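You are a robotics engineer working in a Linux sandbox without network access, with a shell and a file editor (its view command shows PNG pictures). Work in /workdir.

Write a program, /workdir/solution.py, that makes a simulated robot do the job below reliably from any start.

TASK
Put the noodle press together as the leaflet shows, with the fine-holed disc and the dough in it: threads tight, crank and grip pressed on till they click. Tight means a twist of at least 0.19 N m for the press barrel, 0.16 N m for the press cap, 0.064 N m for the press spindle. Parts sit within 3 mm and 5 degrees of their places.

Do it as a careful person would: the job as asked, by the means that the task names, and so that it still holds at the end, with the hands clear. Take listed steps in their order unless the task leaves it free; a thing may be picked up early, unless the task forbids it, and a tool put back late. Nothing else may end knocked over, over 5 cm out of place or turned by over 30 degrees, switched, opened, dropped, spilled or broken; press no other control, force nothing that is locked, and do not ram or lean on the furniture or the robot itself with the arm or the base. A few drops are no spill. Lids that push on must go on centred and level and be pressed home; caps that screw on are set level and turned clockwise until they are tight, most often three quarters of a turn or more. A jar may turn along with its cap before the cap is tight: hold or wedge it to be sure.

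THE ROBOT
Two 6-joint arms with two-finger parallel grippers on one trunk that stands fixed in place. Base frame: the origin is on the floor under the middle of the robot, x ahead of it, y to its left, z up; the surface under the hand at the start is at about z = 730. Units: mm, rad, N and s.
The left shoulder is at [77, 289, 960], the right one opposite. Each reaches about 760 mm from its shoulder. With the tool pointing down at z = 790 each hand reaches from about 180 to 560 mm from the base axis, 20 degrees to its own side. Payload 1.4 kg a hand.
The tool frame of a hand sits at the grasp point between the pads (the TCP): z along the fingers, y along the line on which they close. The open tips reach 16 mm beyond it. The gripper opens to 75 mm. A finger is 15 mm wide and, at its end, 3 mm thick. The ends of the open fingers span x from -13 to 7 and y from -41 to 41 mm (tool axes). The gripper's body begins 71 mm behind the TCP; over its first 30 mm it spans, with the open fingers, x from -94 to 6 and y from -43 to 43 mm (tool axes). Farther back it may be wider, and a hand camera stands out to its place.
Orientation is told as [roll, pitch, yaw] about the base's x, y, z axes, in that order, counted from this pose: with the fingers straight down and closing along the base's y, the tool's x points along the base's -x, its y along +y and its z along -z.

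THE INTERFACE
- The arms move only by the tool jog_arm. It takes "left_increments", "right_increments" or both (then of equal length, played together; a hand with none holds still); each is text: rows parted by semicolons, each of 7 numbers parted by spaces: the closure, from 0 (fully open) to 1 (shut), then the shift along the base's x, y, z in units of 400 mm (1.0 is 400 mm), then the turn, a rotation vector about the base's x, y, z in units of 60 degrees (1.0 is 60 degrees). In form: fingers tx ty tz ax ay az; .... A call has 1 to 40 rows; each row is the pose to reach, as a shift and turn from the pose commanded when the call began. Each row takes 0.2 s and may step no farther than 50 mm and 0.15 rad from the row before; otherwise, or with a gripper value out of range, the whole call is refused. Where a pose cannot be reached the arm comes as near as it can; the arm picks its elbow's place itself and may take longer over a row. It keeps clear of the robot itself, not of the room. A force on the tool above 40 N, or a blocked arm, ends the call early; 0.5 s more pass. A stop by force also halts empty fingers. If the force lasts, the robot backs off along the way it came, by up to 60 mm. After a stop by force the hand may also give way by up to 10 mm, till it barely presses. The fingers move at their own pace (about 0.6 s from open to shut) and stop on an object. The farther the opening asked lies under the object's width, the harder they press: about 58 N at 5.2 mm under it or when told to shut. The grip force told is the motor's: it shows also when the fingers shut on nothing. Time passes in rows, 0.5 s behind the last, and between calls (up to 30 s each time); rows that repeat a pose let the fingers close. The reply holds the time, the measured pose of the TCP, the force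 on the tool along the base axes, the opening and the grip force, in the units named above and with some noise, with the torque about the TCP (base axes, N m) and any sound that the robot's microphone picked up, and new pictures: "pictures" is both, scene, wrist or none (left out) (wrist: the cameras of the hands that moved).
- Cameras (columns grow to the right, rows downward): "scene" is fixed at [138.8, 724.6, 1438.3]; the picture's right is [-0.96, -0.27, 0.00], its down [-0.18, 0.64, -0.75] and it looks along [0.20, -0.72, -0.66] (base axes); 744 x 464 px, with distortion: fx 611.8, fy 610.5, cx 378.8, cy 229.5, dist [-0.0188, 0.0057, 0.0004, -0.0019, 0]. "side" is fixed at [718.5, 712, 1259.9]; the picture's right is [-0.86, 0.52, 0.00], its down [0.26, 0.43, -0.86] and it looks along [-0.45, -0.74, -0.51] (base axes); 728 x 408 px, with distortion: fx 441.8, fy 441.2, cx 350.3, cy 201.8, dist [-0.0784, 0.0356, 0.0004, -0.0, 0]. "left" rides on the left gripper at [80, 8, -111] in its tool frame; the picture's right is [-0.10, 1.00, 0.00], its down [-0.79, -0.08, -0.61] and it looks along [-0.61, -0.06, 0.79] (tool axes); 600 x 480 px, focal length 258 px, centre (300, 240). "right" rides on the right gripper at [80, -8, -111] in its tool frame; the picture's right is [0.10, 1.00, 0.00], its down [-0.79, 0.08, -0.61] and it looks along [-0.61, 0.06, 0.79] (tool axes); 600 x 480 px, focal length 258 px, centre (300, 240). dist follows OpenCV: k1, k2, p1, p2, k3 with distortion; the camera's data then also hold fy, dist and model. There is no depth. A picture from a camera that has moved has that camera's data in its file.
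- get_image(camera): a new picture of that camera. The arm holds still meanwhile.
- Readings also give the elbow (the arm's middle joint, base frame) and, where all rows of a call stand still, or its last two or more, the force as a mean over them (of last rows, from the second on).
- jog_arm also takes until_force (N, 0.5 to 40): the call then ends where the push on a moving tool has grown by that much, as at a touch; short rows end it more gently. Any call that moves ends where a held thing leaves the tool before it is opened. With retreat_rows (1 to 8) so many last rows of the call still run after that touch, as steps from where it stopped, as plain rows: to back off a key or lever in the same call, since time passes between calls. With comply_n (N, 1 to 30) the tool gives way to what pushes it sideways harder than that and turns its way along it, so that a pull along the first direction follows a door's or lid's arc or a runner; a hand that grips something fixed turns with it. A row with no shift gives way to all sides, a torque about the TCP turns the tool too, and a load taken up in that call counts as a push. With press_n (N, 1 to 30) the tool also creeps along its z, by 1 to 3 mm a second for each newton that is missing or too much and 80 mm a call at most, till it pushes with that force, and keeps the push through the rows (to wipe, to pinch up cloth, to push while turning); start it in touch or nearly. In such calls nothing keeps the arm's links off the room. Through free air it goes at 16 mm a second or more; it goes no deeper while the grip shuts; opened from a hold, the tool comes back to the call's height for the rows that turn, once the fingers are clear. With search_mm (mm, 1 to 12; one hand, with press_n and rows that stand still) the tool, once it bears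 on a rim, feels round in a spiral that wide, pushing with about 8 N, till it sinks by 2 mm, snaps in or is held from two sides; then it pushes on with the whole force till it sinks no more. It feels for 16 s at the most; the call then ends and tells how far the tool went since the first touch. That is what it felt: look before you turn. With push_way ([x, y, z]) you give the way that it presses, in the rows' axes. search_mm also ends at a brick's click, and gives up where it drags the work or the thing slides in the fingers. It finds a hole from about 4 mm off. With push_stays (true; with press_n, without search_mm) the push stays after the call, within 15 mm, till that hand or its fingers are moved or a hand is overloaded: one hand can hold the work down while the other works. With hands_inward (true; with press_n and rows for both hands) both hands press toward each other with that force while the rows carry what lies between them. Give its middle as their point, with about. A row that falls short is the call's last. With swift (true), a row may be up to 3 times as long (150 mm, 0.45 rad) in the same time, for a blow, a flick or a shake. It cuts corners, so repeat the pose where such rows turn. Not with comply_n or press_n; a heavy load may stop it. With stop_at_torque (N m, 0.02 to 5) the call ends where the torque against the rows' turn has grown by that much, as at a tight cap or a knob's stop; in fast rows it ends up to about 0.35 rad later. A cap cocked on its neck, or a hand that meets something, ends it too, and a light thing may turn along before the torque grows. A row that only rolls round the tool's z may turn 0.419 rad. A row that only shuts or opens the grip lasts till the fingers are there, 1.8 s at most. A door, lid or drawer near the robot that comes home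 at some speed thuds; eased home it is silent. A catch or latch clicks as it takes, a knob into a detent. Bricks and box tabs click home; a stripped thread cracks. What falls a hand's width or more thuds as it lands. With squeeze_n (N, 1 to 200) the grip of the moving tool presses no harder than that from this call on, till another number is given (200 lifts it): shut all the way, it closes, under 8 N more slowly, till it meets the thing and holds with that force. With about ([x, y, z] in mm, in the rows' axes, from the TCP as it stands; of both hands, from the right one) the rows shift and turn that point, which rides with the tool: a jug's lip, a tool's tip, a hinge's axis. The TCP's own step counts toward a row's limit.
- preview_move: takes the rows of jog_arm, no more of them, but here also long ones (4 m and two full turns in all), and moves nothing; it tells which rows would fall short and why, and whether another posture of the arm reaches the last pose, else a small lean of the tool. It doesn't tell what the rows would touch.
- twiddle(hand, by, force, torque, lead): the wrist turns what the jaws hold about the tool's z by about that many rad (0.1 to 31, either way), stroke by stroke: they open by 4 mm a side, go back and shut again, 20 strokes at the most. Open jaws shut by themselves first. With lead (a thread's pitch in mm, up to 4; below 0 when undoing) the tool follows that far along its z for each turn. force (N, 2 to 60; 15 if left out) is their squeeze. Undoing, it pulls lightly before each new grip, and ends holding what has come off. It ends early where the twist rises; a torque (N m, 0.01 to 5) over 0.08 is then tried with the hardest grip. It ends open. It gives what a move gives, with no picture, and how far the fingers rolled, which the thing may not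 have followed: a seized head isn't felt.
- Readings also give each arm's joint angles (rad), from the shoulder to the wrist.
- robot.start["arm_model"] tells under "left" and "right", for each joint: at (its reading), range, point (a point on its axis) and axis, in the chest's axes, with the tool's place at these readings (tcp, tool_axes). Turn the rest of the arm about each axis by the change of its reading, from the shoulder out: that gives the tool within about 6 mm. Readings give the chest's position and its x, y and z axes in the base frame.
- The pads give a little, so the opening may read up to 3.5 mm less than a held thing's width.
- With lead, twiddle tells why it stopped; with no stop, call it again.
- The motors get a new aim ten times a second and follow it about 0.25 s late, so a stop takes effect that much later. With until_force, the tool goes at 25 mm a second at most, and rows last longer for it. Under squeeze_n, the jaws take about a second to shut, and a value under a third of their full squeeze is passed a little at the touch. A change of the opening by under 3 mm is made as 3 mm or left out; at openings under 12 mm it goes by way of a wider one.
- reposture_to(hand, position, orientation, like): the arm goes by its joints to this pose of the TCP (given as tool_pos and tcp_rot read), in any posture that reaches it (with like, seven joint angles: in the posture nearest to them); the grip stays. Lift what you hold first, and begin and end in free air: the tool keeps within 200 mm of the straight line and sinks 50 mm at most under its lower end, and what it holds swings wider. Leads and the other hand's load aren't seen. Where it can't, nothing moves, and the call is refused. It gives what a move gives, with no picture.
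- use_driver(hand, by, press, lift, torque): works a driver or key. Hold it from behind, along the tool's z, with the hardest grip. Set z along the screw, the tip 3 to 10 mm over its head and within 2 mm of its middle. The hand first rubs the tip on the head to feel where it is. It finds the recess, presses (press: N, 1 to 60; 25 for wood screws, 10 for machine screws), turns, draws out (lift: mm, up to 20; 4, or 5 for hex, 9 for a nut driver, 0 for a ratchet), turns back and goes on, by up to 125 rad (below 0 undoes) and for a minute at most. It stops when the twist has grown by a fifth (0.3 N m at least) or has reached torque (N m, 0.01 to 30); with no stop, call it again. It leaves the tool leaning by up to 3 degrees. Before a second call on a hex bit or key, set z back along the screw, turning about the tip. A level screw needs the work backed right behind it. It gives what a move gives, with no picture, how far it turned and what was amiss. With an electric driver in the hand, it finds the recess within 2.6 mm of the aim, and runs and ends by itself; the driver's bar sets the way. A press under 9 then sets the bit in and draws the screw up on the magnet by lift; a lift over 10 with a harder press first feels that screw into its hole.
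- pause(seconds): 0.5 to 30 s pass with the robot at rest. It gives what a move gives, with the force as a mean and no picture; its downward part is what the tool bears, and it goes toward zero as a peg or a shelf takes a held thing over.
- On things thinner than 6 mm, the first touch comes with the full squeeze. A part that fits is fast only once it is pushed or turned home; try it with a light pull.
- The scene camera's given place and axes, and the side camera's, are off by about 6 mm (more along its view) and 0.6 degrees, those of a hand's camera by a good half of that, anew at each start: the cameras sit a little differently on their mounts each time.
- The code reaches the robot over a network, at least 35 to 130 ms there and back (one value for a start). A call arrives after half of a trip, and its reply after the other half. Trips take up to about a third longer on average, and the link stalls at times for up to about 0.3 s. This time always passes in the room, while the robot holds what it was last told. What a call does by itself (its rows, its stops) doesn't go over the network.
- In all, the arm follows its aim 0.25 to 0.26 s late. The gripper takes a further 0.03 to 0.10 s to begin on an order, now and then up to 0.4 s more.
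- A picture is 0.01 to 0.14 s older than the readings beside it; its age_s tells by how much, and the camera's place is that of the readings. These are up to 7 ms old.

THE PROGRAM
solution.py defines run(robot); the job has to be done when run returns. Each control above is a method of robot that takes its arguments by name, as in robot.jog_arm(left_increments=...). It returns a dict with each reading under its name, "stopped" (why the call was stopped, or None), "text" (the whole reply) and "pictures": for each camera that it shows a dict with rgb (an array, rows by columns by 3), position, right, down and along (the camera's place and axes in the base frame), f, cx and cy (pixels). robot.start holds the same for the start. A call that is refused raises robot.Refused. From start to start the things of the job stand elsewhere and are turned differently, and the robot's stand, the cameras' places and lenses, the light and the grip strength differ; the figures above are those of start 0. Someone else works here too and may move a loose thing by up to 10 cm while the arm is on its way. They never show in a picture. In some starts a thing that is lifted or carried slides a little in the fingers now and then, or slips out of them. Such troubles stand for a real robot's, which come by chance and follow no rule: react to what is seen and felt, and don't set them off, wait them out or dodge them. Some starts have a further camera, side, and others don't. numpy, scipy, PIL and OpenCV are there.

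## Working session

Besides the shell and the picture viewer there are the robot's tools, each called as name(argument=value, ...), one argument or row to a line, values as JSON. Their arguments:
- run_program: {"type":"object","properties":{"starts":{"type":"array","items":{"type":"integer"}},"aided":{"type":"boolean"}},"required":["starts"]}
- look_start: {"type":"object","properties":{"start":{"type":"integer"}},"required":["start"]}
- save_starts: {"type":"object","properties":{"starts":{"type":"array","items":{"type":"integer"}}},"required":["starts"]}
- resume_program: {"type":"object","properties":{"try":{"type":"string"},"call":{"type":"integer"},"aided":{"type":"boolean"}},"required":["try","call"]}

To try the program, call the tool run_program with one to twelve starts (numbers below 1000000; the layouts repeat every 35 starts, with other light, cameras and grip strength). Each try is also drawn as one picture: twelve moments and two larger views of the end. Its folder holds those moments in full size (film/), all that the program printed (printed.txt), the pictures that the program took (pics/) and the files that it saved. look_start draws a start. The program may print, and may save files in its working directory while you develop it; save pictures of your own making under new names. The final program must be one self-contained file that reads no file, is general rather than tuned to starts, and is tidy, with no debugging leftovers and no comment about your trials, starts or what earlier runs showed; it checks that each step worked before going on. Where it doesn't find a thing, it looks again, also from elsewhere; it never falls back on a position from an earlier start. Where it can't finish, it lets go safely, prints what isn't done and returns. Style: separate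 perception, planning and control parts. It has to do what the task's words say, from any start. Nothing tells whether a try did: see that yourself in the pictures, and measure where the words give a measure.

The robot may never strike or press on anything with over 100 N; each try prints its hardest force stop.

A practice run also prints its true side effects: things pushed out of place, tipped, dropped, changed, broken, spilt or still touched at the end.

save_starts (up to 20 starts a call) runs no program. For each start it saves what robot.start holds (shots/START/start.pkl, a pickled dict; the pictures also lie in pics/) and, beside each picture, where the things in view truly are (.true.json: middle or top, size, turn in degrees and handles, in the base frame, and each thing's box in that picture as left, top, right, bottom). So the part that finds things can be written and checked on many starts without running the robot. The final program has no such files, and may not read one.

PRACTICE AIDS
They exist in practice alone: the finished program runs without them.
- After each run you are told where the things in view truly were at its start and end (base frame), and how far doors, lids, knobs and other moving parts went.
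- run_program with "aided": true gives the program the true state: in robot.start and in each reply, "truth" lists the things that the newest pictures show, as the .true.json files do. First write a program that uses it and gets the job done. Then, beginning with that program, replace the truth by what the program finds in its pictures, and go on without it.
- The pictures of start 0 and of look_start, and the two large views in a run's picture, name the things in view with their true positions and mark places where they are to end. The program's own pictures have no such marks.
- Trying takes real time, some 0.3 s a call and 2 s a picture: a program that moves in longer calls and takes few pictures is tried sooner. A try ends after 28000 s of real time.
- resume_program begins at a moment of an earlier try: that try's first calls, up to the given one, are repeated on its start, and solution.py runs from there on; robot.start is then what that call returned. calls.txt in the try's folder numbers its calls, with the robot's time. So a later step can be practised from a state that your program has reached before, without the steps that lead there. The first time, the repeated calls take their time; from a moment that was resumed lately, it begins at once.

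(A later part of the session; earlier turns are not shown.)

```bash
cd /workdir; cat src/64_fitter.py; sed -n 314,322p runs/046_start746/calls.txt | cut -c1-200
```

```text
# =============================================================================
# Control: fitting parts to the press
# =============================================================================

class Fitter:
    """Sets parts on the press, screws or presses them home, and checks them."""

    HOVER = 3.0

    def __init__(self, mover, scout, sites):
        self.mover, self.scout, self.sites = mover, scout, sites
        self.room, self.hands = mover.room, mover.hands
        self.places, self.offered, self.clicked = {}, set(), set()

    @property
    def ring(self):
        return self.room.things["ring"]

    def note(self, name, where):
        """Records where a part is on the press (in the ring's frame), or with None that it is not on it."""
        self.places = {other: at for other, at in {**self.places, name: where}.items() if at is not None}
        self.ring.shape = press_shape(self.places)

    def without(self, name):
        """The press without one of its parts."""
        return Thing(press_shape({other: where for other, where in self.places.items() if other != name}), self.ring.pose)

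    # ---- setting on

    def set_on(self, step):
        """Brings the step's part into the press's mouth, as the other hand's camera looks on from the side."""
        self.ring.pose = at_height(self.ring.pose, BOARD_TOP)
        ends = self.sites.end_stands(step, self.ring.pose, self.places)
        hand, transfer = self.mover.fetch(step.name, ends)
        home, side = self._hover(step, hand, transfer, ends), other_side(hand.side)
        watch = Watch(hand.cargo, self.ring, step.mouth)
        for attempt, twist in enumerate((0, 0, -0.07, 0.07)):
            if attempt and self.mover.look_in_hand(hand):
                self.mover.park(side)
                home = self._hover(step, hand, transfer, ends)
            self.scout.look_at(*step.scene(self.ring.pose @ home), [side], WATCH_DIP, swing_way(hand.pose), attempt)
            if self._align(step, hand, watch, home @ pose(rotation=turn(twist * Z))) and self._enter(step, hand, watch, home):
                break
            self.mover.draw_off(hand, shifted(hand.pose, (step.mouth + 20 - self._height(hand)) * Z))
        else:
            raise Trouble("the %s does not go in" % step.name)
        self.mover.give_way(side)
        self._leave(step, hand, home)
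        self.mover.park(hand.side, side)

    def _hover(self, step, hand, transfer, ends):
        """Brings the cargo over the press, and returns where it is to go in the ring's frame."""
        plan = self.sites.hovering(step, transfer, ends, hand.opening, hand.cargo)
        if plan is None:
            raise Trouble("the %s sits so askew in the fingers that its place is out of reach" % step.name)
        self.mover.travel(hand, plan[1])
        self.offered.add(step.name)
        return inverse(self.ring.pose) @ plan[0]

    def _height(self, hand):
        """How high the cargo's underside is over the ring's."""
        return (inverse(self.ring.pose) @ hand.pose @ hand.cargo.pose)[2, 3]

    @staticmethod
    def _tips(hand):
        """How high the fingertips are over the cargo's underside."""
        return place(inverse(hand.cargo.pose), np.vstack(finger_pieces(hand.opening)[:2]))[:, 2].min()

    def _tool_for(self, hand, home, height):
        """The tool's pose that has the cargo at a height over its home."""
        where = self.ring.pose @ at_height(home, height)
        if PARTS[hand.cargo.name].round:
            where = unspun(where, hand.pose @ hand.cargo.pose)
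        return where @ inverse(hand.cargo.pose)

    def _offset(self, step, hand, watch, home, anew=False):
        """The cargo's pose from the press's mouth, as both hands' cameras show it; None if they do not."""
        for wide in (True,) if anew else (False, True):
            if watch.update(hand.shot(), self.hands[other_side(hand.side)].shot(), wide):
                return inverse(self.ring.pose @ at_height(home, step.mouth)) @ hand.pose @ hand.cargo.pose
        return None

    def _align(self, step, hand, watch, home):
        """Brings the cargo, and the fingertips if they are lower, to hover just over the mouth; tells whether that worked."""
        for attempt in range(8):
            off = self._offset(step, hand, watch, home, attempt == 0)
            if off is None:
                return False
            hover, aside = self.HOVER - min(self._tips(hand), 0), np.hypot(*off[:2, 3])
            if aside < 0.7 + 0.12 * attempt and abs(off[2, 3] - hover - 0.5) < 2.5:
                break
            hand.settle(self._tool_for(hand, home, step.mouth + hover + 2.5 * (attempt == 0)), hand.cargo.pose[:3, 3])
            self.mover.check(hand)
        return aside < 3.5

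    def _enter(self, step, hand, watch, home):
        """Lets the cargo down a little way, and tells whether it is in the mouth, or squarely on the thread."""
        depth = min(step.mouth - step.entry, 6)
        if depth <= 0:
            return True
        self.mover.move(hand, shifted(hand.pose, (step.mouth - depth - 4 - self._height(hand)) * Z), 3.5, touch=True, rest=2)
        off = self._offset(step, hand, watch, home)
        if off is None:
            return False
        aside, sunk = np.hypot(*off[:2, 3]), -off[2, 3]
        return sunk > 0.45 * depth and aside < max(3, 0.7 * sunk) or step.thread is not None and sunk > -1 and aside < 1.3 + 0.3 * sunk

    def _leave(self, step, hand, home):
        """Does what the hand can do for a part in the mouth, and lets it go; fingers that have no room in there stay outside."""
        if step.entry < step.mouth - 8 and not step.clicks:
            lowest = step.mouth + 8 - self._tips(hand) if hand.hold.width > 30 else step.entry
            self.mover.draw_off(hand, self._tool_for(hand, home, max(step.entry, lowest)), 5)
        self.note(step.name, at_height(home, step.entry if step.thread else step.seat))
        hand.cargo = None
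        if step.clicks:
            self._press_home(step, hand)
        self.mover.let_go(hand, hand.hold.width + PARTS[step.name].leeway)

    def _press_home(self, step, hand):
        """Pushes the gripped part down, harder and harder, till it clicks; off the axis, the handle is held."""
        foot = place(inverse(hand.pose), self._foot(step)[None])
        holder = self._grip_press(HOLDER, HANDLE) if step.name == "grip" else None
        anchor, start = hand.q, place(hand.pose, foot)[0]
        for force in np.arange(6, 31, 3):
            now = place(hand.pose, foot)[0]
            anchor = anchor + 0.6 * (hand.chain.ik(shifted(hand.pose, (start - now) * [1, 1, 0])) - hand.joints)
            sunk = hand.chain.ik(shifted(hand.pose, (start - now)[2] * Z)) - hand.joints
            done = hand.push(anchor - sunk, -force * Z, now)["stopped"] or step.name in self.clicked
            if hand.heard_click:
                self.clicked.add(step.name)
            if done:
                break
        hand.relax()
        if holder:
            self.mover.let_go(holder)

    # ---- making fast

    def secure(self, step):
        """Makes the step's part fast, and checks that it sits in its place."""
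        if step.thread:
            self.screw(step)
        if step.clicks and step.name not in self.clicked:
            self.press_again(step)
        if step.name == "grip":
            self.tighten_up()
        if self.seated(step):
            return
        if step.name == "disc":
            self.sweep_in()
        if self.seated(step):
            return
        if step.name == "disc":
            self.move_ring()
        raise Trouble("the %s does not sit in its place" % step.name)

    def press_again(self, step):
        """Takes a new hold of a part that is on the press but has not clicked, and presses it home."""
        self.mover.park(HOLDER)
        hand = self._grip_press(TURNER, PARTS[step.name], self.places[step.name])
        self._press_home(step, hand)
        self.mover.let_go(hand)
        if step.name not in self.clicked:
            raise Trouble("the %s does not click" % step.name)

    def sweep_in(self):
        """Closes the fingertips just over the ring's rim, from several sides, to sweep in a disc that lies on it."""
        self.ring.pose = at_height(self.ring.pose, BOARD_TOP)
        for side, hold, grasp in self.sites.rim_holds():
            hand = self.hands[side]
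            self.mover.park(other_side(side))
            self.mover.approach(hand, "ring", RIM, hold, grasp)
            start = hand.pose
            for rise in np.arange(1.5, 12, 1.5):
                hand.set_jaws(50.5, RIM.squeeze)
                if hand.opening < 57:
                    break
                hand.set_jaws(70)
                self.mover.move(hand, shifted(start, rise * Z), 1.0)
            self.mover.let_go(hand)

    def move_ring(self):
        """Sets the ring down elsewhere, so that a disc that leans on it falls flat."""
        stands = self.mover.planner.relays("ring", 0.0)
        self.mover.shift("ring", [stand for stand in stands if gap(stand.pose, self.ring.pose)[0] > 110])

    def _grip_press(self, side, part, frame=np.eye(4)):
        """Grips the press where it stands, by one of a part's holds, whose frame is given in the ring's."""
        hand, before = self.hands[side], self.ring.pose
        for _ in range(3):
            self.ring.pose = at_height(self.ring.pose, BOARD_TOP)
            score, hold, grasp = self.sites.press_hold(side, part, frame, self.hands[other_side(side)].posture)
            if np.isfinite(score):
                with suppress(Moved):
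                    self.mover.grip(hand, "ring", part, hold, grasp)
                    self.ring.pose = self.ring.pose if side == TURNER else before
                    return hand
        raise Trouble("the %s hand cannot take hold of the press" % side)

    def tighten_up(self):
        """Twists the crank's hub, and with it all threads, for pressing on the crank may have eased the spindle."""
        self.mover.park(TURNER)
        holder = self._grip_press(HOLDER, HANDLE)
        hand = self._grip_press(TURNER, PARTS["crank"], self.places["crank"])
        start = hand.pose
        tight = self._wring(hand, max(step.thread.proof for step in STEPS if step.thread), 1.6)
        moved = turn((heading(hand.pose[:3, 1]) - heading(start[:3, 1]) + 0.02) * Z)
        for name in ("spindle", "crank", "grip"):
            self.note(name, pose(rotation=moved) @ self.places[name])
        self.mover.let_go(hand)
        self.mover.let_go(holder)
        if not tight:
            raise Trouble("the spindle does not become tight again")

    def screw(self, step):
        """Turns the step's part, stroke by stroke, till it is tight; the other hand holds the handle."""
        thread, hand = step.thread, self.hands[TURNER]
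        self.mover.park(TURNER)
        holder = self._grip_press(HOLDER, HANDLE)
        for least in (15, 10, 5):
            first, last = self.sites.stroke(thread.hold, self._foot(step), holder.posture, least)
            if first - last > 0.9:
                break

        def tool(yaw):
            return pose(self._foot(step)) @ thread.hold.grasps(np.array([yaw]))[0]

        def yaw_now():
            return (first + last) / 2 + wrap(heading(-hand.pose[:3, 0]) - (first + last) / 2)

        self.mover.travel(hand, withdrawn(tool(first), thread.clear), FULL_OPENING)
        self._follow_press(hand.shot(), 24)
        self.mover.move(hand, withdrawn(tool(first), thread.clear), 8)
        hand.hold, left = thread.hold, 2 * np.pi * (2 + 1.5 * (step.entry - step.seat) / thread.pitch)
        while left > 0:
            self._follow_press(hand.shot())
            self.mover.move(hand, tool(first), 10)
            if hand.hindered and first - last > 1:
                first -= 0.25
                continue
            hand.set_jaws(0, thread.squeeze, 1)
            if abs(hand.opening + 1 - thread.hold.width) > 3:
                raise Trouble("the jaws closed to %.0f mm on the %s" % (hand.opening, step.name))
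            sink = min(thread.pitch * (first - last) / (2 * np.pi), self.places[step.name][2, 3] - step.seat)
            reply = hand.swing(self._foot(step), last - yaw_now(), sink, touch=True, rest=1, stop_at_torque=1.15 * thread.twist)
            left -= max(first - yaw_now(), 0.7)
            if hand.hindered:
                last = min(last + 0.25, first - 0.8)
            stopped = reply["stopped"] or ""
            if "torque" in stopped:
                if self._wring(hand, thread.proof, min(yaw_now() - last, 0.4)):
                    break
            elif stopped and "left the tool" not in stopped:
                self.mover.check(hand)
            hand.set_jaws(FULL_OPENING if "left the tool" in stopped else thread.hold.jaws)
            self.note(step.name, shifted(self.places[step.name], -sink * (first - yaw_now()) / (first - last) * Z))
            hand.follow(hand.chain.ik(np.array([tool(yaw) for yaw in np.linspace(yaw_now(), first, 16)])), swift=True)
            if hand.reply["stopped"]:
                self.mover.check(hand)
            first = min(first, yaw_now() - 0.2) if hand.hindered else first
        else:
            raise Trouble("the %s does not become tight" % step.name)
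        self.note(step.name, at_height(self.places[step.name], step.seat))
        if step.name == "spindle":
            hand.set_jaws(thread.hold.jaws + 16)
            self._read_square(step, hand, [tool(yaw) for yaw in np.linspace(first, last, 5)[1:-1]])
        self.mover.let_go(hand)
        self.mover.let_go(holder)

    def _foot(self, step):
        """The middle of the underside of the step's part, which is on the press."""
        return (self.ring.pose @ self.places[step.name])[:3, 3]

    def _follow_press(self, shot, reach=10):
        """Finds anew where the press stands, from above."""
        top = self.ring.shape.corners[:, 2].max()
        belief = find_press(Thing(self.ring.shape, at_height(self.ring.pose, BOARD_TOP)), shot, top, reach=reach)
        if belief.match < 0.5:
            raise Trouble("the press is not to be seen")
        self.ring.pose = levelled(belief.pose, top)

    def _read_square(self, step, hand, tools):
        """Notes how the square on the spindle's head stands, as it looks from these poses of the open hand."""
        turns = []
        for tool in tools:
            hand.follow(self.room.steps(hand.side, [hand.joints, hand.chain.ik(tool)]))
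            self.mover.check(hand)
            shot = hand.shot()
            self._follow_press(shot)
            turns.append(np.exp(4j * square_heading(pose(self._foot(step)), shot)[0]))
        turns = np.array(turns)
        agreeing = turns[np.abs(np.angle(turns / turns.sum())) <= max(0.3, np.median(np.abs(np.angle(turns / turns.sum()))))]
        self.note(step.name, upright(step.seat * Z, np.angle(agreeing.sum()) / 4 - heading(self.ring.pose[:3, 0])))

    def _wring(self, hand, proof, angle):
        """Grips hard and turns in short steps, the more firmly the less it yields, by an angle at most.

        Tells whether the twist grew to proof.
        """
        hand.set_jaws(0)
        ahead = 0.055
        while angle > 0 and ahead < 0.2:
            before = hand.pose
            hand.swing(self.ring.pose[:3, 3], -ahead, touch=True, rest=2)
            self.mover.check(hand)
            if hand.torque[2] > proof:
                return True
            gained = gap(before, hand.pose)[1]
            angle, ahead = angle - gained, ahead + 0.015 * (gained < 0.025)
        return False

    # ---- checking

    def seated(self, step):
        """Whether the step's part is seen in its place; for the dough, which is lost in the dark barrel, whether it is gone in."""
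        if step.name == "dough":
            return self.inspect(step, step.entry, 15) is None
        off = self.inspect(step, step.seat, 10)
        return off is not None and np.abs(off[:3, 3]).max() < 3.5 and angle_between(off[:3, 2], Z) < np.radians(5)

    def bears(self, step):
        """Whether the step's part is plainly seen on the press, at whatever height."""
        with suppress(Trouble):
            return step.name != "dough" and self.inspect(step, (step.entry + step.seat) / 2, 15) is not None
        return False

    def inspect(self, step, height, reach):
        """Looks from two sides for the step's part within reach of a height. Returns its pose from its home, or None."""
        home, below = at_height(self.places[step.name], step.seat), self.without(step.name)
        top = step.seat + SHAPES[step.name].corners[:, 2].max()
        inside = step.name in ("disc", "dough", "piston")
        size = 0 if inside else min(top / 2, 60)
        point = (self.ring.pose @ at_height(home, top - size))[:3, 3]
        self.mover.park(HOLDER)
        shots = [self.scout.look_at(point, size + 25, [TURNER], 1.25 if inside else 0.8)]
        self.mover.park(TURNER)
        shots.append(self.scout.look_at(point, size + 25, SIDES, 1.0 if inside else 0.45, point - shots[0].camera[:3, 3]))
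        whole = find_press(self.ring, shots[0], top)
        register(shots[1], Thing(whole.shape, whole.pose), 24)
        press = press_belief(Thing(below.shape, whole.pose), top, 2)
        part = Belief(SHAPES[step.name], whole.pose @ at_height(home, height), [1.2, 1.2, 4, 0.04, 0.04, 0.2 if step.name == "crank" else 0.01])
        scan_shape(part, shots, np.outer(np.arange(-reach, reach + 0.1), [0, 0, 1, 0, 0, 0]), [(press.shape, press.pose)])
        cameras = fit_shapes([part, press], shots, (5, 3, 2), shakes=[0, 1.5])
        if press.match < 0.5:
            raise Trouble("the press is not where it was")
        self.ring.pose = levelled(press.pose, top)
        if step.name == "disc":
            shots[1].correct(cameras[1] @ inverse(shots[1].camera))
            return np.eye(4) if all(shows_fine_holes(press.pose @ home, shot) for shot in shots) else None
        if part.match < step.likeness:
            return None
        found = inverse(press.pose) @ part.pose
        self.note(step.name, upright(at_height(home, found[2, 3])[:3, 3], heading(found[:3, 0])))
        return inverse(home) @ found
314 618.9 s get_image
315 626.4 s jog_arm
316 629.0 s jog_arm
317 633.0 s jog_arm
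318 639.7 s jog_arm
319 641.5 s jog_arm
320 645.1 s jog_arm
321 647.3 s jog_arm
322 651.1 s jog_arm
```

```bash
cd /workdir; cat src/40_room.py src/50_hand.py
```

```text
# =============================================================================
# Planning: room for the arms
# =============================================================================

# Spheres (x, z, radius) that fill a finger, and (x, y, z, radius) that cover the rest of the right hand.
FINGER_SPHERES = np.array([(x, z, radius) for z, radius, row in (
    (14.3, 1.7, (5, -1.5, -8)), (8, 2.8, (4, -5, -13)), (0, 3.8, (3, -7, -17)), (-10, 5, (2, -11, -25)),
    (-22, 6.5, (0, -16, -33)), (-36, 9.5, (-2, -25, -47)), (-52, 12.5, (-5, -35, -62)), (-66, 13, (-6, -45, -82)))
    for x in row], float)
BODY_SPHERES = np.array([(x, y, -92, 22) for x in (-70, -44, -14) for y in (-28, 0, 28)]
                        + [(-44, 0, z, 37) for z in (-125, -155, -185)]
                        + [(10, -3, -116, 13), (45, -5, -120, 13), (88, -8, -124, 26)], float)
WRIST = np.array([[-44.0, 0.0, -166.0]])
PILLAR, PILLAR_RADIUS = np.array([-120.0, 0.0]), 95.0
FAR = 80.0


@dataclass
class Posture:
    """An arm's joint angles, its opening, and what it carries (with the pose in the tool's frame)."""

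    q: np.ndarray
    opening: float = FULL_OPENING
    cargo: Thing = None


class Room:
    """What stands where, and how much room that leaves an arm.

    All clearances are reckoned so that TIGHT is just enough to grasp by, and WIDE enough to travel by.
    """

    TIGHT, WIDE = 5.0, 24.0
    JOINT_ROOM = 0.07

    def __init__(self, calibration):
        self.calibration, self.chains = calibration, calibration.chains
        self.things = {}
        self.postures = {}
        self.random = np.random.default_rng(0)

    def take(self, name):
        """Takes a part off the list of things, and returns it; what it lay on stays."""
        thing = self.things.pop(name)
        if thing.support:
            self.things[name + "'s support"] = thing.support
        return thing

    def put(self, name, thing):
        """Enters a part in the list of things; what it lies on counts as a piece of it."""
        self.things[name] = thing
        if thing.support:
            self.things.pop(name + "'s support", None)

    def spheres(self, side, posture):
        """Centres (..., n, 3) and radii of spheres round the fingers, the hand, the wrist and the links."""
        x, z, radius = FINGER_SPHERES.T
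        hand = np.vstack([np.c_[x, sign * (posture.opening / 2 + radius), z, radius] for sign in (1, -1)]
                         + [BODY_SPHERES * np.r_[MIRROR[side], 1]])
        points, _, tool = self.chains[side].joints(posture.q)
        wrist = place(tool, WRIST)
        shares = np.array([0.0, 0.3, 0.6, 0.85])[:, None]
        links = [wrist + 1.6 * (points[..., 4:5, :] - wrist)]
        links += [points[..., j:j + 1, :] + shares * (points[..., j - 1:j, :] - points[..., j:j + 1, :]) for j in (3, 2)]
        return np.concatenate([place(tool, hand[:, :3])] + links, -2), np.r_[hand[:, 3], 42, [50] * 8], tool

    def floor(self, points, spread=0.0):
        """The height of the board or table under points."""
        return BOARD_TOP + floor_height(place(inverse(self.calibration.board_pose), points), spread)

    def behind(self, points):
        """Distance from what may stand behind the board: the leaning leaflet, and pots past its end."""
        x, y, z = np.moveaxis(place(inverse(self.calibration.board_pose), points), -1, 0)
        x = x - BOARD_HALF[0] - 30
        slope = 0.58 * (z + BOARD_TOP - TABLE_TOP) - 0.81 * x
        return np.minimum(slope, np.maximum.reduce([-x, BOARD_HALF[1] - np.abs(y), z - 240]))

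    @staticmethod
    def from_thing(thing, centres, radii):
        out = np.full(centres.shape[:-1], FAR)
        radii = np.broadcast_to(radii, out.shape)
        near = np.sum((centres - thing.middle) ** 2, -1) < (thing.shape.radius + radii + 40) ** 2
        out[near] = thing.shape.distance(place(inverse(thing.pose), centres[near])) - radii[near]
        return out.min(-1)

    @staticmethod
    def _between(centres, radii, other_centres, other_radii):
        squares = (np.sum(centres ** 2, -1)[..., None] + np.sum(other_centres ** 2, -1)[..., None, :]
                   - 2 * centres @ np.swapaxes(other_centres, -1, -2))
        return (np.sqrt(np.maximum(squares, 0)) - radii[:, None] - other_radii).min((-1, -2))

    def clearance(self, side, posture, close=(), skip=(), others=None):
        """The arm's least clearance in each of the posture's joint angles (n, 6); -FAR where out of range.

        It may come very near the things named in close; others is the other arm's posture.
        """
        out = np.full(len(posture.q), -FAR)
        able = self.chains[side].room(posture.q) > self.JOINT_ROOM
        if not able.any():
            return out
        centres, radii, tool = self.spheres(side, Posture(posture.q[able], posture.opening))
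        coarse = np.r_[1, 15:25, 25, 39:len(radii)]
        hand, links = coarse[:-8], coarse[-4:]
        least = np.minimum.reduce([
            (centres[..., 2] - radii - self.floor(centres, radii + 3)).min(-1) + 4,
            (self.behind(centres) - radii).min(-1),
            (PLATFORM.distance(centres[:, hand]) - radii[hand]).min(-1) - 5,
            (np.linalg.norm(centres[..., :2] - PILLAR, axis=-1) - radii).min(-1) - PILLAR_RADIUS,
            np.linalg.norm((place(tool, WRIST)[:, 0] - self.chains[side].base)[:, :2], axis=1) - 60,
            self._between(centres[:, hand], radii[hand], centres[:, links], radii[links]),
            self._between(centres[:, hand], radii[hand], self.chains[side].base + np.outer([-50, 20], Z), np.full(2, 85.0))])
        other_centres, other_radii, _ = self.spheres(other_side(side), others or self.postures[other_side(side)])
        least = np.minimum(least, self._between(centres[:, coarse], radii[coarse], other_centres[coarse], other_radii[coarse]) - 12)
        cargo = None if posture.cargo is None else place(tool @ posture.cargo.pose, posture.cargo.shape.corners)
        if cargo is not None:
            least = np.minimum.reduce([least, (cargo[..., 2] - self.floor(cargo)).min(-1) + 8, self.behind(cargo).min(-1) + 15,
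                                       PLATFORM.distance(cargo).min(-1),
                                       self._between(cargo, np.zeros(cargo.shape[1]), other_centres, other_radii)])
        for name, thing in self.things.items():
            if name not in skip:
                ease = self.TIGHT * (name in close)
                least = np.minimum(least, self.from_thing(thing, centres, radii) + ease)
                if cargo is not None and name not in close:
                    least = np.minimum(least, self.from_thing(thing, cargo, 0.0))
        out[able] = least
        return out

    def overlooks(self, side, tools, point):
        """Whether the hand's camera sees past the robot's platform to a point and its surroundings."""
        eyes = (tools @ self.calibration.mount(side))[..., :3, 3]
        share = np.clip((eyes[..., 2] - PLATFORM.high[2]) / np.maximum(eyes[..., 2] - point[2], 1), 0, 1)
        return eyes[..., 0] + share * (point[0] - 30 - eyes[..., 0]) > PLATFORM.high[0]

    def hidden(self, eyes, points):
        """For each eye, the share of the points that lie behind some loose thing."""
        hit = np.zeros(len(eyes) * len(points), bool)
        for name, thing in self.things.items():
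            if name != "ring":
                starts, ends = (place(inverse(thing.pose), a) for a in (np.repeat(eyes, len(points), 0), np.tile(points, (len(eyes), 1))))
                hit |= thing.shape.blocks(starts, unit(ends - starts), np.linalg.norm(ends - starts, axis=1))
        return hit.reshape(len(eyes), len(points)).mean(1)

    def grounded(self, thing):
        """The thing's pose, raised if it is thought to lie below the board's or the table's top."""
        points = place(thing.pose, thing.shape.corners)
        return shifted(thing.pose, max(0.0, (self.floor(points, -5.0) - points[:, 2]).max()) * Z)

    def footing(self, thing, skip=()):
        """How far a thing that is set down lies from the others and from the board's borders."""
        points = place(thing.pose, thing.shape.corners)
        inside = BOARD_HALF - np.abs(place(inverse(self.calibration.board_pose), points)[:, :2])
        return min([inside.min() + 20] + [float(self.from_thing(other, points, 0.0))
                                          for name, other in self.things.items() if name not in skip])

    def steps(self, side, corners, stride=28.0):
        """Joint angles, a row apart, along straight pieces in joint space."""
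        out = []
        for a, b in zip(corners, corners[1:]):
            tools = self.chains[side].fk(np.linspace(a, b, 5))
            length = np.linalg.norm(np.diff(tools[:, :3, 3], axis=0), axis=1).sum()
            count = int(max(length, 300 * np.abs(b - a).max(), 260 * gap(tools[0], tools[-1])[1]) / stride) + 1
            out.append(np.linspace(a, b, count + 1)[1:])
        return np.vstack(out)

    def route(self, side, goal, wide):
        """Joint angles, a row apart, from the arm's present posture to goal; None if there is no way.

        The way keeps wide clear of everything, but near its ends it need only gain clearance steadily.
        """
        now, chain = self.postures[side], self.chains[side]
        ends = np.clip([now.q, goal], chain.low + self.JOINT_ROOM + 0.01, chain.high - self.JOINT_ROOM - 0.01)

        def clearance(q):
            return self.clearance(side, Posture(q, now.opening, now.cargo))

        def spare(q):
            away = np.maximum(np.linalg.norm(chain.fk(q)[:, None, :3, 3] - tools[:, :3, 3], axis=-1), 300 * np.abs(q[:, None] - ends).max(-1))
            return clearance(q) + 1.5 - np.minimum(wide, (np.maximum(at_ends, -10) + 0.18 * away).min(1))

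        if not np.abs(ends[1] - goal).max() < 0.08:
            return None
        tools, at_ends = chain.fk(ends), clearance(ends)
        if at_ends[1] < -10:
            return None
        raised = [chain.ik(shifted(tools, height * Z)) for height in (40, 90, 150)] + [chain.ik(tools @ pose([0, 0, -50]))]
        raised += [ends - lift * np.array([0, 1, back, 0, 0, 0]) for lift in (0.15, 0.3, 0.5) for back in (0, -0.8)]
        scatter = self.random.normal(0, [0.3, 0.4, 0.4, 0.5, 0.4, 0.6], (400, 6)) * self.random.uniform(0.2, 1.3, (400, 1))
        vias = np.vstack(raised + [np.linspace(*ends, 400) + scatter])
        vias = vias[chain.room(vias) > self.JOINT_ROOM]
        for slack in (0, 8):
            nodes = np.vstack([ends, vias[spare(vias) > -slack]])
            corners = shortest_way(nodes * [1.5, 1.5, 1.2, 0.6, 0.6, 0.3], lambda a, b: spare(self.steps(side, nodes[[a, b]], 14.0)).min() > -slack)
            if corners:
                return self.steps(side, nodes[corners])
        return None


def shortest_way(nodes, passable, tries=500):
    """The nodes' numbers on the shortest way from the first node to the second, over legs that are passable; [] if none."""
    lengths = np.linalg.norm(nodes[:, None] - nodes, axis=-1) + 0.1
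    passed = set()
    for _ in range(tries):
        before, way = dijkstra(lengths, indices=1, return_predecessors=True)[1], [0]
        while way[-1] > 1 or len(way) == 1:
            way.append(before[way[-1]])
        if way[-1] != 1:
            break
        for a, b in zip(way, way[1:]):
            if (a, b) not in passed and not passable(a, b):
                lengths[a, b] = lengths[b, a] = 0
                break
            passed.add((a, b))
        else:
            return way
    return []
# =============================================================================
# Control: moving one hand
# =============================================================================

class Hand:
    """An arm with its gripper and camera, moved in terms of where the tool truly is.

    Friction makes each joint rest a dead band behind its command; lead is how far the command is ahead
    of the joint, and play the way that the joint moved last.
    """

    DEAD_BAND = np.array([5, 15.5, 9.5, 12, 7.5, 8.5]) * 1e-3
    STIFFNESS = np.array([75, 75, 75, 20, 20, 20.0])
    IDLE, RUN_UP = 7e-4, 0.018
    ROW_SHIFT, ROW_TURN, MOST_ROWS = 45.0, 0.14, 40

    def __init__(self, robot, side, calibration):
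        self.robot, self.side, self.calibration = robot, side, calibration
        self.chain = calibration.chains[side]
        self.lead, self.play = np.zeros(6), np.zeros(6)
        self.closure, self.hold, self.cargo, self.fell_short = 0.0, None, None, False
        self.read(robot.start)

    def read(self, reply):
        self.reply, self.fell_short = reply, False
        self.q = np.array(reply[self.side + "_joint angles"])[Chain.MOVING]
        finer = self.chain.ik(read_pose(reply, self.side))
        if np.all(np.abs(finer - self.q) < 0.01):
            self.q = (self.q + finer) / 2
        self.opening = reply[self.side + "_grip_width"]
        self.force = np.array(reply[self.side + "_ft_force"])
        self.torque = np.array(reply[self.side + "_wrist_torque"])

    @property
    def joints(self):
        return self.q + self.calibration.bend(self.side, self.q, self.play)

    @property
    def pose(self):
        return self.chain.fk(self.joints)

    @property
    def posture(self):
        return Posture(self.joints, self.opening, self.cargo)

    @property
    def hindered(self):
        """Whether some row of the last move was out of reach."""
        return "out of reach" in self.reply["text"]

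    @property
    def heard_click(self):
        """Whether the microphone picked up a catch during the last move."""
        sounds = self.reply["text"].partition("heard:")[2]
        return "snap" in sounds or "click" in sounds

    def shot(self):
        picture = self.robot.get_image(camera=self.side)["pictures"][self.side]
        shot = Shot(self.side, picture, self.q, self.play, self.opening)
        shot.mask_hand(self.calibration.mount(self.side))
        self.calibration.locate(shot)
        shot.mask_platform()
        return shot

    def jog(self, commands, closure=None, **options):
        """Sends commanded poses (as the motors read them), one a row."""
        self.closure = self.closure if closure is None else closure
        start = self.chain.fk(self.q + self.lead)
        rows = np.c_[np.full(len(commands), self.closure), (commands[:, :3, 3] - start[:3, 3]) / 400,
                     turn_vector(commands[:, :3, :3] @ start[:3, :3].T) / np.radians(60)]
        text = ";".join(" ".join("%.6f" % value for value in row) for row in rows)
        reply = self.robot.jog_arm(**{self.side + "_increments": text, "pictures": "none", **options})
        self.read(reply)
        return reply

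    def stay(self, rows, closure=None, **options):
        """Rows that stand still, for the fingers or for pressing."""
        return self.jog(np.tile(self.chain.fk(self.q + self.lead), (rows, 1, 1)), closure, **options)

    def follow(self, path, closure=None, rest=0, touch=False, **options):
        """Goes through true joint angles, one a row. Returns the last reply; early, if it was stopped.

        With touch, what the joints fall short by counts as pressing on something and not as sag.
        """
        path = list(path)
        limits = np.array([self.ROW_SHIFT, self.ROW_TURN]) * (3 if options.get("swift") else 1)
        while True:
            true, q, lead, play, run = self.joints, self.q, self.lead, self.play, np.zeros(6)
            commands = [self.chain.fk(q + lead)]
            while path and len(commands) < self.MOST_ROWS - 6 - rest:
                target = path.pop(0)
                moving = np.abs(target - true) > self.IDLE
                way = np.where(moving, np.sign(target - true), play)
                run = np.where(way == play, run, 0) + moving * np.abs(target - true)
                true, play = np.where(moving, target, true), way
                q = np.where(moving, true - self.calibration.bend(self.side, true, play), q)
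                lead = np.where(moving, play * self.DEAD_BAND, lead)
                command = self.chain.fk(q + lead)
                count = int(max(np.divide(gap(commands[-1], command), limits))) + 1
                commands += list(blend(commands[-1], command, np.arange(1, count + 1) / count))
            extra = {} if not path else {"pictures": "none"}
            reply = self.jog(np.array(commands[1:] + commands[-1:] * (0 if path else rest)), closure, **{**options, **extra})
            self.play, self.lead = play, lead + q - self.q
            if not touch:
                self.lead = np.where(run > 0.008, lead, np.clip(self.lead, -1.4 * self.DEAD_BAND, 1.4 * self.DEAD_BAND))
            self.fell_short = self.hindered and max(np.divide(gap(self.pose, self.chain.fk(true)), (14, 0.08))) > 1
            if reply["stopped"] or self.fell_short:
                self.lead = np.zeros(6)
                return reply
            if not path:
                return reply

    def line(self, target, speed=30.0, start=None):
        """Joint angles on the straight way to a pose, speed mm apart at most."""
        start = self.pose if start is None else start
        distance, angle = gap(start, target)
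        count = int(max(distance, 300 * angle) / speed) + 1
        return self.chain.ik(blend(start, target, np.arange(1, count + 1) / count))

    def move(self, target, speed=30.0, **options):
        return self.follow(self.line(target, speed), **options)

    def settle(self, target, point=np.zeros(3), within=0.6, tries=3):
        """Brings a point of the tool's frame exactly to where the target pose has it, from above.

        Small steps stick and slip, so every joint takes a short run-up each time.
        """
        goal = self.chain.ik(target)
        travel = goal - self.chain.ik(shifted(target, 9 * Z))
        way = np.where(travel < 0, -1.0, 1.0)
        run = way * np.maximum(np.abs(travel), self.RUN_UP)
        for attempt in range(tries):
            self.follow([(self.joints + goal - run) / 2] * (gap(self.pose, target)[0] > 15) + [goal - run] * 2
                        + [goal - run * share for share in (2 / 3, 1 / 3, 0)])
            miss = (place(self.pose, point[None]) - place(target, point[None]))[0]
            if self.reply["stopped"] or (np.hypot(miss[0], miss[1]) < within * (1 + 0.1 * attempt) and abs(miss[2]) < 3 * within):
                break

    def set_jaws(self, opening, squeeze=200.0, rows=2):
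        return self.stay(rows, 1 - opening / FULL_OPENING, squeeze_n=squeeze)

    def swing(self, centre, angle, sink=0.0, stride=0.2, **options):
        """Turns the tool by an angle about the upright line through centre, and lowers it meanwhile."""
        start = self.pose
        shares = np.linspace(0, 1, int(abs(angle) / stride) + 2)
        tools = np.array([shifted(turned(start, share * angle * Z, centre), -share * sink * Z) for share in shares])
        return self.follow(self.chain.ik(tools), swift=True, **options)

    def push(self, anchor, force, point):
        """Lets the arm, whose motors would rest at anchor, bear on what it touches with a force at a point."""
        torques = self.chain.torques(self.joints, force, point)
        command = anchor + torques / self.STIFFNESS + np.clip(torques / 0.3, -1, 1) * self.DEAD_BAND
        start = self.q + self.lead
        count = int(np.abs(command - start).max() / 0.03) + 2
        reply = self.jog(self.chain.fk(np.vstack([np.linspace(start, command, count + 1)[1:], command])))
        self.lead = np.zeros(6) if reply["stopped"] else command - self.q
        return reply

    def relax(self):
        """Commands the joints to where they are, so that the arm bears on nothing."""
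        return self.push(self.q, np.zeros(3), np.zeros(3))
```

```bash
cd /workdir; grep -n "out of reach" runs/046_start746/texts.txt | cut -c1-420 | head; for r in runs/046_start*; do echo $r $(grep -c "would meet" $r/texts.txt) $(grep -c "out of reach" $r/texts.txt) $(tail -1 $r/log.txt); done
```

```text
5225:right hand out of reach, approached as far as the arm can: row 10 (row 10: the arm would meet the other arm; short by 8.0 mm and 0.07 rad)
5292:right hand out of reach, approached as far as the arm can: row 6 (row 6: the arm would meet the other arm; short by 4.0 mm and 0.017 rad)
5337:right hand out of reach, approached as far as the arm can: row 7 (row 7: the arm would meet the other arm; short by 3.0 mm and 0.035 rad)
runs/046_start737 0 0 690 END wall 2569
runs/046_start740 0 0 648 END wall 2351
runs/046_start744 1 1 731 END wall 2659
runs/046_start746 3 3 710 END wall 2624
runs/046_start748 0 0 624 END wall 2300
runs/046_start755 0 0 664 END wall 2531
runs/046_start758 0 0 644 END wall 2628
runs/046_start762 0 0 863 END wall 3166
runs/046_start763 0 0 673 END wall 2589
runs/046_start767 0 0 654 END wall 2615
```

```bash
cd /workdir; cat src/00_head.py src/62_scout.py src/44_views.py src/46_steps.py
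```

```text
"""Puts the noodle press together with a two-armed robot.

Lengths are in mm, angles in rad, forces in N. A pose is a 4x4 matrix in the base frame.
"""
from contextlib import suppress
from copy import copy
from dataclasses import dataclass, field
from functools import cached_property

import cv2
import numpy as np
from scipy import ndimage
from scipy.optimize import least_squares
from scipy.sparse.csgraph import dijkstra
from scipy.spatial import ConvexHull
from scipy.spatial.transform import Rotation
# =============================================================================
# Control: looking round
# =============================================================================

class Scout:
    """Takes the hand cameras to where they show things, and keeps the room's list of things true."""

    def __init__(self, mover, calibration):
        self.mover, self.calibration, self.room = mover, calibration, mover.room

    def first_survey(self):
        """Takes pictures all over the workplace and calibrates the arms by them."""
        def glide(hand, q):
            hand.follow(self.room.steps(hand.side, [hand.joints, q], 36))
            self.mover.check(hand)

        calibration, hands, parked = self.calibration, self.mover.hands, self.mover.planner.parked
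        glide(hands["left"], parked["left"].q)
        for side in SIDES[::-1]:
            for tool in survey_poses(hands[side].chain, side):
                glide(hands[side], hands[side].chain.ik(tool))
                calibration.add(hands[side].shot())
            glide(hands[side], parked[side].q)
            calibration.measure_fingers(side)
        calibration.guess_board()
        agreeing = calibration.solve((60, 40, 25, 15, 8, 5, 3, 2, 2))
        if min(agreeing.values()) < 100:
            raise Trouble("the board is not to be seen")
        calibration.shift_ranges()
        shots, calibration.shots = calibration.shots, []
        return shots

    def survey(self):
        """Takes pictures all over the workplace, each time from somewhat other places."""
        shots, room = [], self.room
        for side in SIDES:
            hand = self.mover.hands[side]
            for tool in survey_poses(hand.chain, side):
                tools = nudged(tool, room.random.normal(0, [20, 20, 15, 0.06, 0.06, 0.12], (20, 6)))
                q = hand.chain.ik(tools)
                good = (room.clearance(side, Posture(q), others=self.mover.hands[other_side(side)].posture) > 2 * room.WIDE) & (strain(q) < 9)
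                if good.any():
                    self.mover.travel(hand, tools[good.argmax()], FULL_OPENING)
                    shots.append(hand.shot())
            self.mover.park(side)
        return shots

    def take_stock(self, shots, names):
        """Finds the named parts in shots and enters them in the room. Returns the names not found, whose entries stay."""
        things = self.room.things
        bare = "barrel" in names
        names = [name for name in names if name not in things or not still_there(things[name], shots)]
        if not names:
            return []
        spares = ["spare disc %d" % k for k in range(3) if "disc" in names]
        wanted = ["press" if name == "ring" and not bare else name for name in names] + ["disc"] * len(spares[1:])
        former = {name: things[name] for name in names if name in things}
        for name in things.keys() & set(spares + names) - {"ring"}:
            self.room.take(name) if name in names else things.pop(name)
        known = [things[name] for name in things if name not in names and not name.endswith("support")]
        sightings = find_parts(self.calibration.board_pose, shots, wanted, known)
        discs = [sighting for sighting in sightings if sighting.name == "disc"]
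        holes = [max(len(hole_spots(disc.pose, shot)) for shot in nearest_shots(disc, shots, 2)) for disc in discs]
        found = dict(zip(spares, discs))
        if max(holes, default=0) >= 18:
            found["disc"] = found.pop(spares[np.argmax(holes)])
        for sighting in sightings:
            if sighting.name == "barrel" and knurl_lead(sighting.pose, nearest_shots(sighting, shots, 4)) < 0:
                sighting.pose = end_for_end(sighting)
            if sighting.name == "dough" and sighting.pose[2, 2] < 0:
                sighting.pose = end_for_end(sighting)
            if sighting.name in ("ring", "press"):
                found["ring"] = Thing(things.get("ring", sighting).shape, sighting.pose)
            elif sighting.name != "disc":
                found[sighting.name] = sighting
        for name, thing in {**former, **found}.items():
            self.room.put(name, thing)
        return [name for name in names if name not in found]

    def look_at(self, point, size, sides, dip, across=None, tried=0):
        """A near picture of what lies within size of a point, by one of these hands; the other one stays where it is.

        So many of the best viewpoints as have been tried come last.
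        """
        hands = self.mover.hands
        views = viewpoints(self.room, point, size, {side: hands[other_side(side)].posture for side in sides}, dip, across)
        for _, side, tool in views[tried:] + views[:tried]:
            path = self.mover.way_to(hands[side], tool, FULL_OPENING)
            if path is not None:
                self.mover.travel(hands[side], tool, FULL_OPENING, path)
                return hands[side].shot()
        raise Trouble("no hand can look at %s" % np.rint(point))
# =============================================================================
# Planning: where to look from
# =============================================================================

# Tool positions, and yaw (from the line to the arm's base) and pitch in degrees, that show the whole
# workplace from several sides. They are told for the right hand; the left one mirrors them.
SURVEY = ((230, -210, 970, -30, 10), (470, -110, 970, -30, 25), (450, -170, 940, -90, 10), (400, -330, 920, -70, 25),
          (420, -50, 940, 60, 20), (430, -250, 980, 80, 15), (430, -430, 935, 80, 25), (425, -440, 935, 95, -10),
          (380, -460, 930, 95, 25), (240, -430, 950, 80, -10))
CLEAR_RAY = unit([-0.29, 0.0, 1.0])
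WATCH_DIP = 0.45


def survey_poses(chain, side):
    views = np.array(SURVEY, float)
    positions = views[:, :3] * MIRROR[side]
    yaws = heading(positions - chain.base) + MIRROR[side][1] * np.radians(views[:, 3])
    return pose(positions, hand_axes(yaws, np.radians(views[:, 4])))


def swing_way(tool):
    """The way in which a held part may swing, and in which its own hand's camera judges it worst."""
    return tool[:3, 0] - 0.7 * tool[:3, 2]


def viewpoints(room, point, size, others, dip, across=None):
    """Scores, sides and tool poses, the best first, from which an open hand sees what lies within size of a point.

    others gives, for each side that may look, the posture of the other arm. The view should go down by the
    angle dip and, seen from above, run square to the direction across.
    """
    yaws, pitches, ranges = (a.ravel() for a in np.meshgrid(
        np.radians(np.arange(0, 360, 12)), np.radians(np.arange(-60, 81, 10)), max(180, 2.9 * size) + np.array([0, 30, 60, 90, 130, 180])))
    axes = hand_axes(yaws, pitches)
    rays = axes @ CLEAR_RAY
    merit = -ranges / 25 + 4 * np.minimum(pitches + 0.35, 0) - 7 * np.abs(np.arcsin(-rays[:, 2]) - dip)
    if across is not None:
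        merit += 12 * np.abs(np.sin(heading(rays) - heading(across)))
    options = []
    for side, other in others.items():
        tools = pose(point - ranges[:, None] * rays - axes @ room.calibration.mount(side)[:3, 3], axes)
        q = room.chains[side].ik(tools)
        good = (room.clearance(side, Posture(q), others=other) >= room.WIDE) & room.overlooks(side, tools, point)
        centres, radii = (a[2 * len(FINGER_SPHERES):] for a in room.spheres(other_side(side), other)[:2])
        nearest = point - np.clip(rays @ (point - centres).T, 0, ranges[:, None])[..., None] * rays[:, None]
        hidden = ramp((np.linalg.norm(nearest - centres, axis=-1) - radii).min(1), 25, 0)
        hidden[good] += 2 * room.hidden((point - ranges[:, None] * rays)[good], point + 25 * np.array([X, -X, Y, -Y, -0.6 * Z]))
        score = (merit + 10 * np.minimum(room.chains[side].room(q), 0.3) - 0.5 * np.abs(q[:, 5]) - strain(q) - 20 * hidden
                 + 3 * room.overlooks(side, tools, at_height(pose(point), BOARD_TOP)[:3, 3]))
        options += [(score[k], side, tools[k]) for k in np.flatnonzero(good)]
    chosen = []
    for score, side, tool in sorted(options, key=lambda option: -option[0]):
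        if len(chosen) < 6 and all(side != other or gap(tool, near)[0] > 70 for _, other, near in chosen):
            chosen.append((score, side, tool))
    return chosen
# =============================================================================
# Planning: the steps of the work, and the place for it
# =============================================================================

TURNER, HOLDER = "right", "left"


@dataclass
class Thread:
    """How a part is screwed on: the hold for it, the twist asked (N m), and a squeeze that slips at about three times that.

    The open jaws are over the part when drawn back by clear.
    """

    hold: Hold
    twist: float
    squeeze: float
    pitch: float
    clear: float

    @property
    def proof(self):
        """The wrist's reading (N m) that shows the thread to be well over tight, whatever the joint's own friction."""
        return 0.17 + 1.35 * self.twist


@dataclass
class Step:
    """How a part joins the press. The heights are those of its underside over the ring's.

    It first meets the press at mouth, the hand brings it down to entry, and it is home at seat.
    There at least the share likeness of its edges shows.
    """

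    name: str
    mouth: float
    entry: float
    seat: float
    thread: Thread = None
    clicks: bool = False
    likeness: float = 0.45
    usable: object = ordinary

    def scene(self, home):
        """The middle and the size of what a camera has to see while the part goes in: the mouth, and brass below it."""
        lower = max(self.mouth - 200, 0)
        return at_height(home, BOARD_TOP + self.mouth - lower)[:3, 3], 60 + 0.4 * lower


STEPS = (
    Step("disc", 19.0, 27.0, 4.8),
    Step("barrel", 19.0, 15.0, 7.3, Thread(Hold(50, 95, 3, 0), 0.19, 26, 3.0, 52), usable=lambda hold: abs(hold.tilt) < 0.7),
    Step("dough", 117.3, 62.0, 6.5, likeness=0.6, usable=lambda hold: hold.height > 60),
    Step("piston", 117.3, 104.0, 88.3, usable=lambda hold: hold.width < 20),
    Step("cap", 117.3, 114.0, 107.0, Thread(Hold(57.5, 6, 6, 0), 0.16, 23, 3.0, 46), usable=lambda hold: hold.width > 50),
    Step("spindle", 137.0, 131.0, 114.0, Thread(Hold(21.2, 103, 3, 0), 0.064, 22, 4.0, 25)),
    Step("crank", 233.0, 226.0, 222.5, clicks=True),
    Step("grip", 250.5, 238.0, 230.3, clicks=True, usable=lambda hold: abs(hold.tilt) < 1.0),
)
LOOSE = ("barrel", "dough", "piston", "cap", "grip")
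# The space that the press and the hand on its handle take up, in the ring's frame.
WORK_SPACE = Shape(Lathe([(0, -15), (62, -15), (62, 260), (0, 260)]), Block([0, -36, -15], [185, 36, 45]),
                   Block([60, -42, 22], [300, 42, 45]), Block([40, -75, 45], [300, 75, 200]))
ROOMY_WORK_SPACE = Shape(Lathe([(0, -15), (85, -15), (85, 100), (0, 100)]), Block([0, -55, -15], [290, 55, 100]))


def press_shape(places):
    """The ring with the parts that are on it, whose poses are given in its frame."""
    shape = SHAPES["ring"]
    for name, where in places.items():
        if name != "dough":
            shape = shape.joined(SHAPES[name], where)
    return shape


def places_for(step, places):
    """Where the step's part may be home, in the ring's frame; the leaflet's way first."""
    if step.name == "crank":
        yaws = heading(places["spindle"][:3, 0]) + np.pi / 2 * np.arange(4)
        return [upright(step.seat * Z, yaw) for yaw in yaws[np.argsort(np.cos(yaws))]]
    return [upright(step.seat * Z + (places["crank"][:3, :3] @ PIN if step.name == "grip" else 0))]


class SitePlanner:
    """Finds where the press is best put together, and how the hands can work on it there."""

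    CLEARING = 25.0
    CREEP = -0.2  # How far the press may turn along as its threads are tightened.

    def __init__(self, room, grasps):
        self.room, self.grasps = room, grasps

    def end_stands(self, step, ring, places):
        """Stands from which the step's part can be let down into the press."""
        lowest = max(step.entry, step.mouth - 8)
        return [self.grasps.stand(step.name, ring @ at_height(where, lowest), -60.0 * rank,
                                  (TURNER,) if step.clicks else SIDES, rise=step.mouth + 14 - lowest, close=("ring",),
                                  usable=lambda hold: ordinary(hold) and step.usable(hold))
                for rank, where in enumerate(places_for(step, places))]

    def hovering(self, step, transfer, ends, opening, cargo):
        """The goal, and the tool's pose over it, that suit both the carrying hand and the one that looks on; None if out of reach."""
        chain, best, most = self.room.chains[transfer.side], None, -np.inf
        for score, goal, release in self.grasps.releases(PARTS[step.name], transfer, ends)[:12]:
            rises = self.room.things["ring"].pose[2, 3] + step.mouth - goal[2, 3] + np.array([24, 19, 14, 10])
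            tools = shifted(release @ inverse(cargo.pose @ cargo.grasp), np.outer(rises, Z))
            able = chain.room(chain.ik(tools)) > self.room.JOINT_ROOM
            if able.any():
                tool = tools[able.argmax()]
                carrier = Posture(chain.ik(tool), opening, cargo)
                views = viewpoints(self.room, *step.scene(goal), {other_side(transfer.side): carrier}, WATCH_DIP, swing_way(tool))
                worth = score - 3 * able.argmax() - 2 * strain(carrier.q) + (views[0][0] + min(len(views), 4) if views else -100)
                if worth > most:
                    best, most = (goal, tool), worth
        return best

    def spot_for_disc(self, site):
        """The pose of the ring at which a hand best brings the disc to it: where it is, the site, or elsewhere."""
        things, ring = self.room.things, self.room.things["ring"]
        options = [(0, ring.pose), (0, site)]
        options += [(stand.merit - 30, stand.pose) for stand in self.grasps.relays("ring", 0.0)[:30] if stand.best > -20]
        start, worths = self.grasps.present_stand("disc"), []
        for merit, where in options:
            things["ring"] = Thing(ring.shape, where)
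            worths.append(merit + self.grasps.links(PARTS["disc"], [start] + self.end_stands(STEPS[0], where, {}))[0, 1])
        things["ring"] = ring
        return options[np.argmax(worths)][1]

    def press_hold(self, side, part, frame=np.eye(4), others=None):
        """The score, the hold and the grasp by which a hand best takes the press at a part, whose pose in it is frame."""
        press = self.room.things["ring"]
        thing = Thing(press.shape.moved(inverse(frame)), press.pose @ frame)
        scores = self.grasps.rate(side, "ring", part, thing, 5, others=others)
        hold, spin = np.unravel_index(scores.argmax(), scores.shape)
        return scores.max(), part.holds[hold], frame @ part.grasps[hold, spin]

    def rim_holds(self):
        """The best side, hold and grasp for the top of the ring's wall, in each of three directions."""
        scores = np.array([self.grasps.rate(side, "ring", RIM, self.room.things["ring"], 10) for side in SIDES])
        out = []
        for sector in range(3):
            these = np.where((RIM.spins + 0.01) % np.pi // (np.pi / 3) == sector, scores, -np.inf)
            side, hold, spin = np.unravel_index(these.argmax(), these.shape)
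            if np.isfinite(these.max()):
                out.append((SIDES[side], RIM.holds[hold], RIM.grasps[hold, spin]))
        return out

    def stroke(self, hold, centre, others, least=15.0):
        """The first and last yaw of the widest clockwise turn that the turning hand can make round a part."""
        chain = self.room.chains[TURNER]
        yaws = heading(centre - chain.base) + np.arange(2.0, -2.0, -0.1)
        q = chain.ik(pose(centre) @ hold.grasps(yaws))
        free = self.room.clearance(TURNER, Posture(q, hold.jaws), skip=("ring",), others=others) >= least
        runs, count = ndimage.label(free & (chain.room(q) > 0.13))
        widest = yaws[runs == 1 + np.bincount(runs, minlength=2)[1:].argmax()] if count else yaws[:1]
        return widest[0], widest[-1]

    def intruders(self, site):
        """The things that lie in the work space of a site."""
        return [name for name, thing in self.room.things.items()
                if name != "ring" and WORK_SPACE.distance(place(inverse(site) @ thing.pose, thing.shape.corners)).min() < 0]

    def clearing_order(self, names):
        """The parts to move out of the way, in their order; first a barrel that could roll off the board or against a hand."""
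        room, others = self.room, [name for name in names if name != "barrel"]
        barrel, near = room.things["barrel"], [room.things[name] for name in others + ["disc"] if name in room.things]
        rolled = shifted(barrel.pose, np.outer([-30, 30], np.cross(barrel.pose[:3, 2], Z)))
        may_fall = (room.floor(place(rolled, barrel.shape.middle[None])) < BOARD_TOP).any()
        may_meet = any(room.from_thing(thing, place(rolled, barrel.shape.corners), 0.0).min() < 15 for thing in near)
        return ["barrel"] + others if may_fall or may_meet or "barrel" in names else others

    def stands_aside(self, name, site):
        """Stands for a part that keep it well away from a site."""
        self.room.things["work space"] = Thing(ROOMY_WORK_SPACE, site)
        try:
            return [stand for lean in PARTS[name].leans for stand in self.grasps.relays(name, lean)]
        finally:
            del self.room.things["work space"]

    def sites(self, steps):
        """Poses of the ring for these steps, the best first, each with the loose parts that have to make room for it."""
        room, things = self.room, self.room.things
        bases = {side: room.chains[side].base for side in SIDES}
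        options, present = [], things["ring"].pose
        for site in [present] + [upright(spot, yaw) for spot, _ in self.grasps.spots(15) for yaw in np.radians(np.arange(50, 126, 12))]:
            reach, span = (np.linalg.norm(site[:2, 3] - bases[side][:2]) for side in (TURNER, HOLDER))
            if 215 < reach < 365 and span < 690:
                inside = self.intruders(site)
                merit = (20 * (site is present) - max(reach - 290, 250 - reach, 0) / 4 - max(span - 560, 0) / 8
                         - 8 * abs(heading(site[:3, 0]) - 1.4))
                options.append((merit - self.CLEARING * len(inside), site, [name for name in inside if name in LOOSE]))
        chosen = []
        for option in sorted(options, key=lambda option: -option[0]):
            if len(chosen) < 16 and all(np.hypot(*np.multiply(gap(option[1], other[1]), (1, 70))) > 35 for other in chosen):
                chosen.append(option)
        try:
            worths = []
            for merit, site, in_the_way in chosen:
                room.things = {name: thing for name, thing in things.items() if name not in in_the_way}
                worths.append(merit + self._worth(site, steps, in_the_way))
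        finally:
            room.things = things
        return [chosen[k][1:] for k in np.argsort(worths)[::-1]]

    def _worth(self, site, steps, in_the_way):
        """How well, with the ring at a site, the hands can hold it, turn the threads and take up the parts.

        Loose parts that the press would hem in are added to in_the_way.
        """
        room, places = self.room, {}
        worth = -200.0 * (room.footing(Thing(SHAPES["ring"], site), ("ring",)) < 14)
        for step in STEPS:
            if step in steps and step.name in room.things:
                room.things.pop("ring", None)
                freely = self.grasps.present_stand(step.name).best
                room.things["ring"] = Thing(press_shape(places), site)
                loss = max(freely, -60) - max(self.grasps.present_stand(step.name).best, -60)
                if loss > self.CLEARING and step.name in LOOSE:
                    in_the_way.append(step.name)
                worth -= min(loss, self.CLEARING) if step.name in LOOSE else 2 * loss
                del room.things[step.name]
            if step in steps and step.thread:
                for creep in (self.CREEP, 0.0):
                    room.things["ring"] = Thing(press_shape(places), site @ upright(np.zeros(3), creep))
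                    score, hold, grasp = self.press_hold(HOLDER, HANDLE)
                    worth += max(score, -100) / 3
                others = Posture(room.chains[HOLDER].ik(site @ grasp), hold.jaws)
                first, last = self.stroke(step.thread.hold, site[:3, 3] + step.mouth * Z, others)
                worth += 4 * (first - last) - 60 * (first - last < 1.0)
            places[step.name] = places_for(step, places)[0]
        return worth
```

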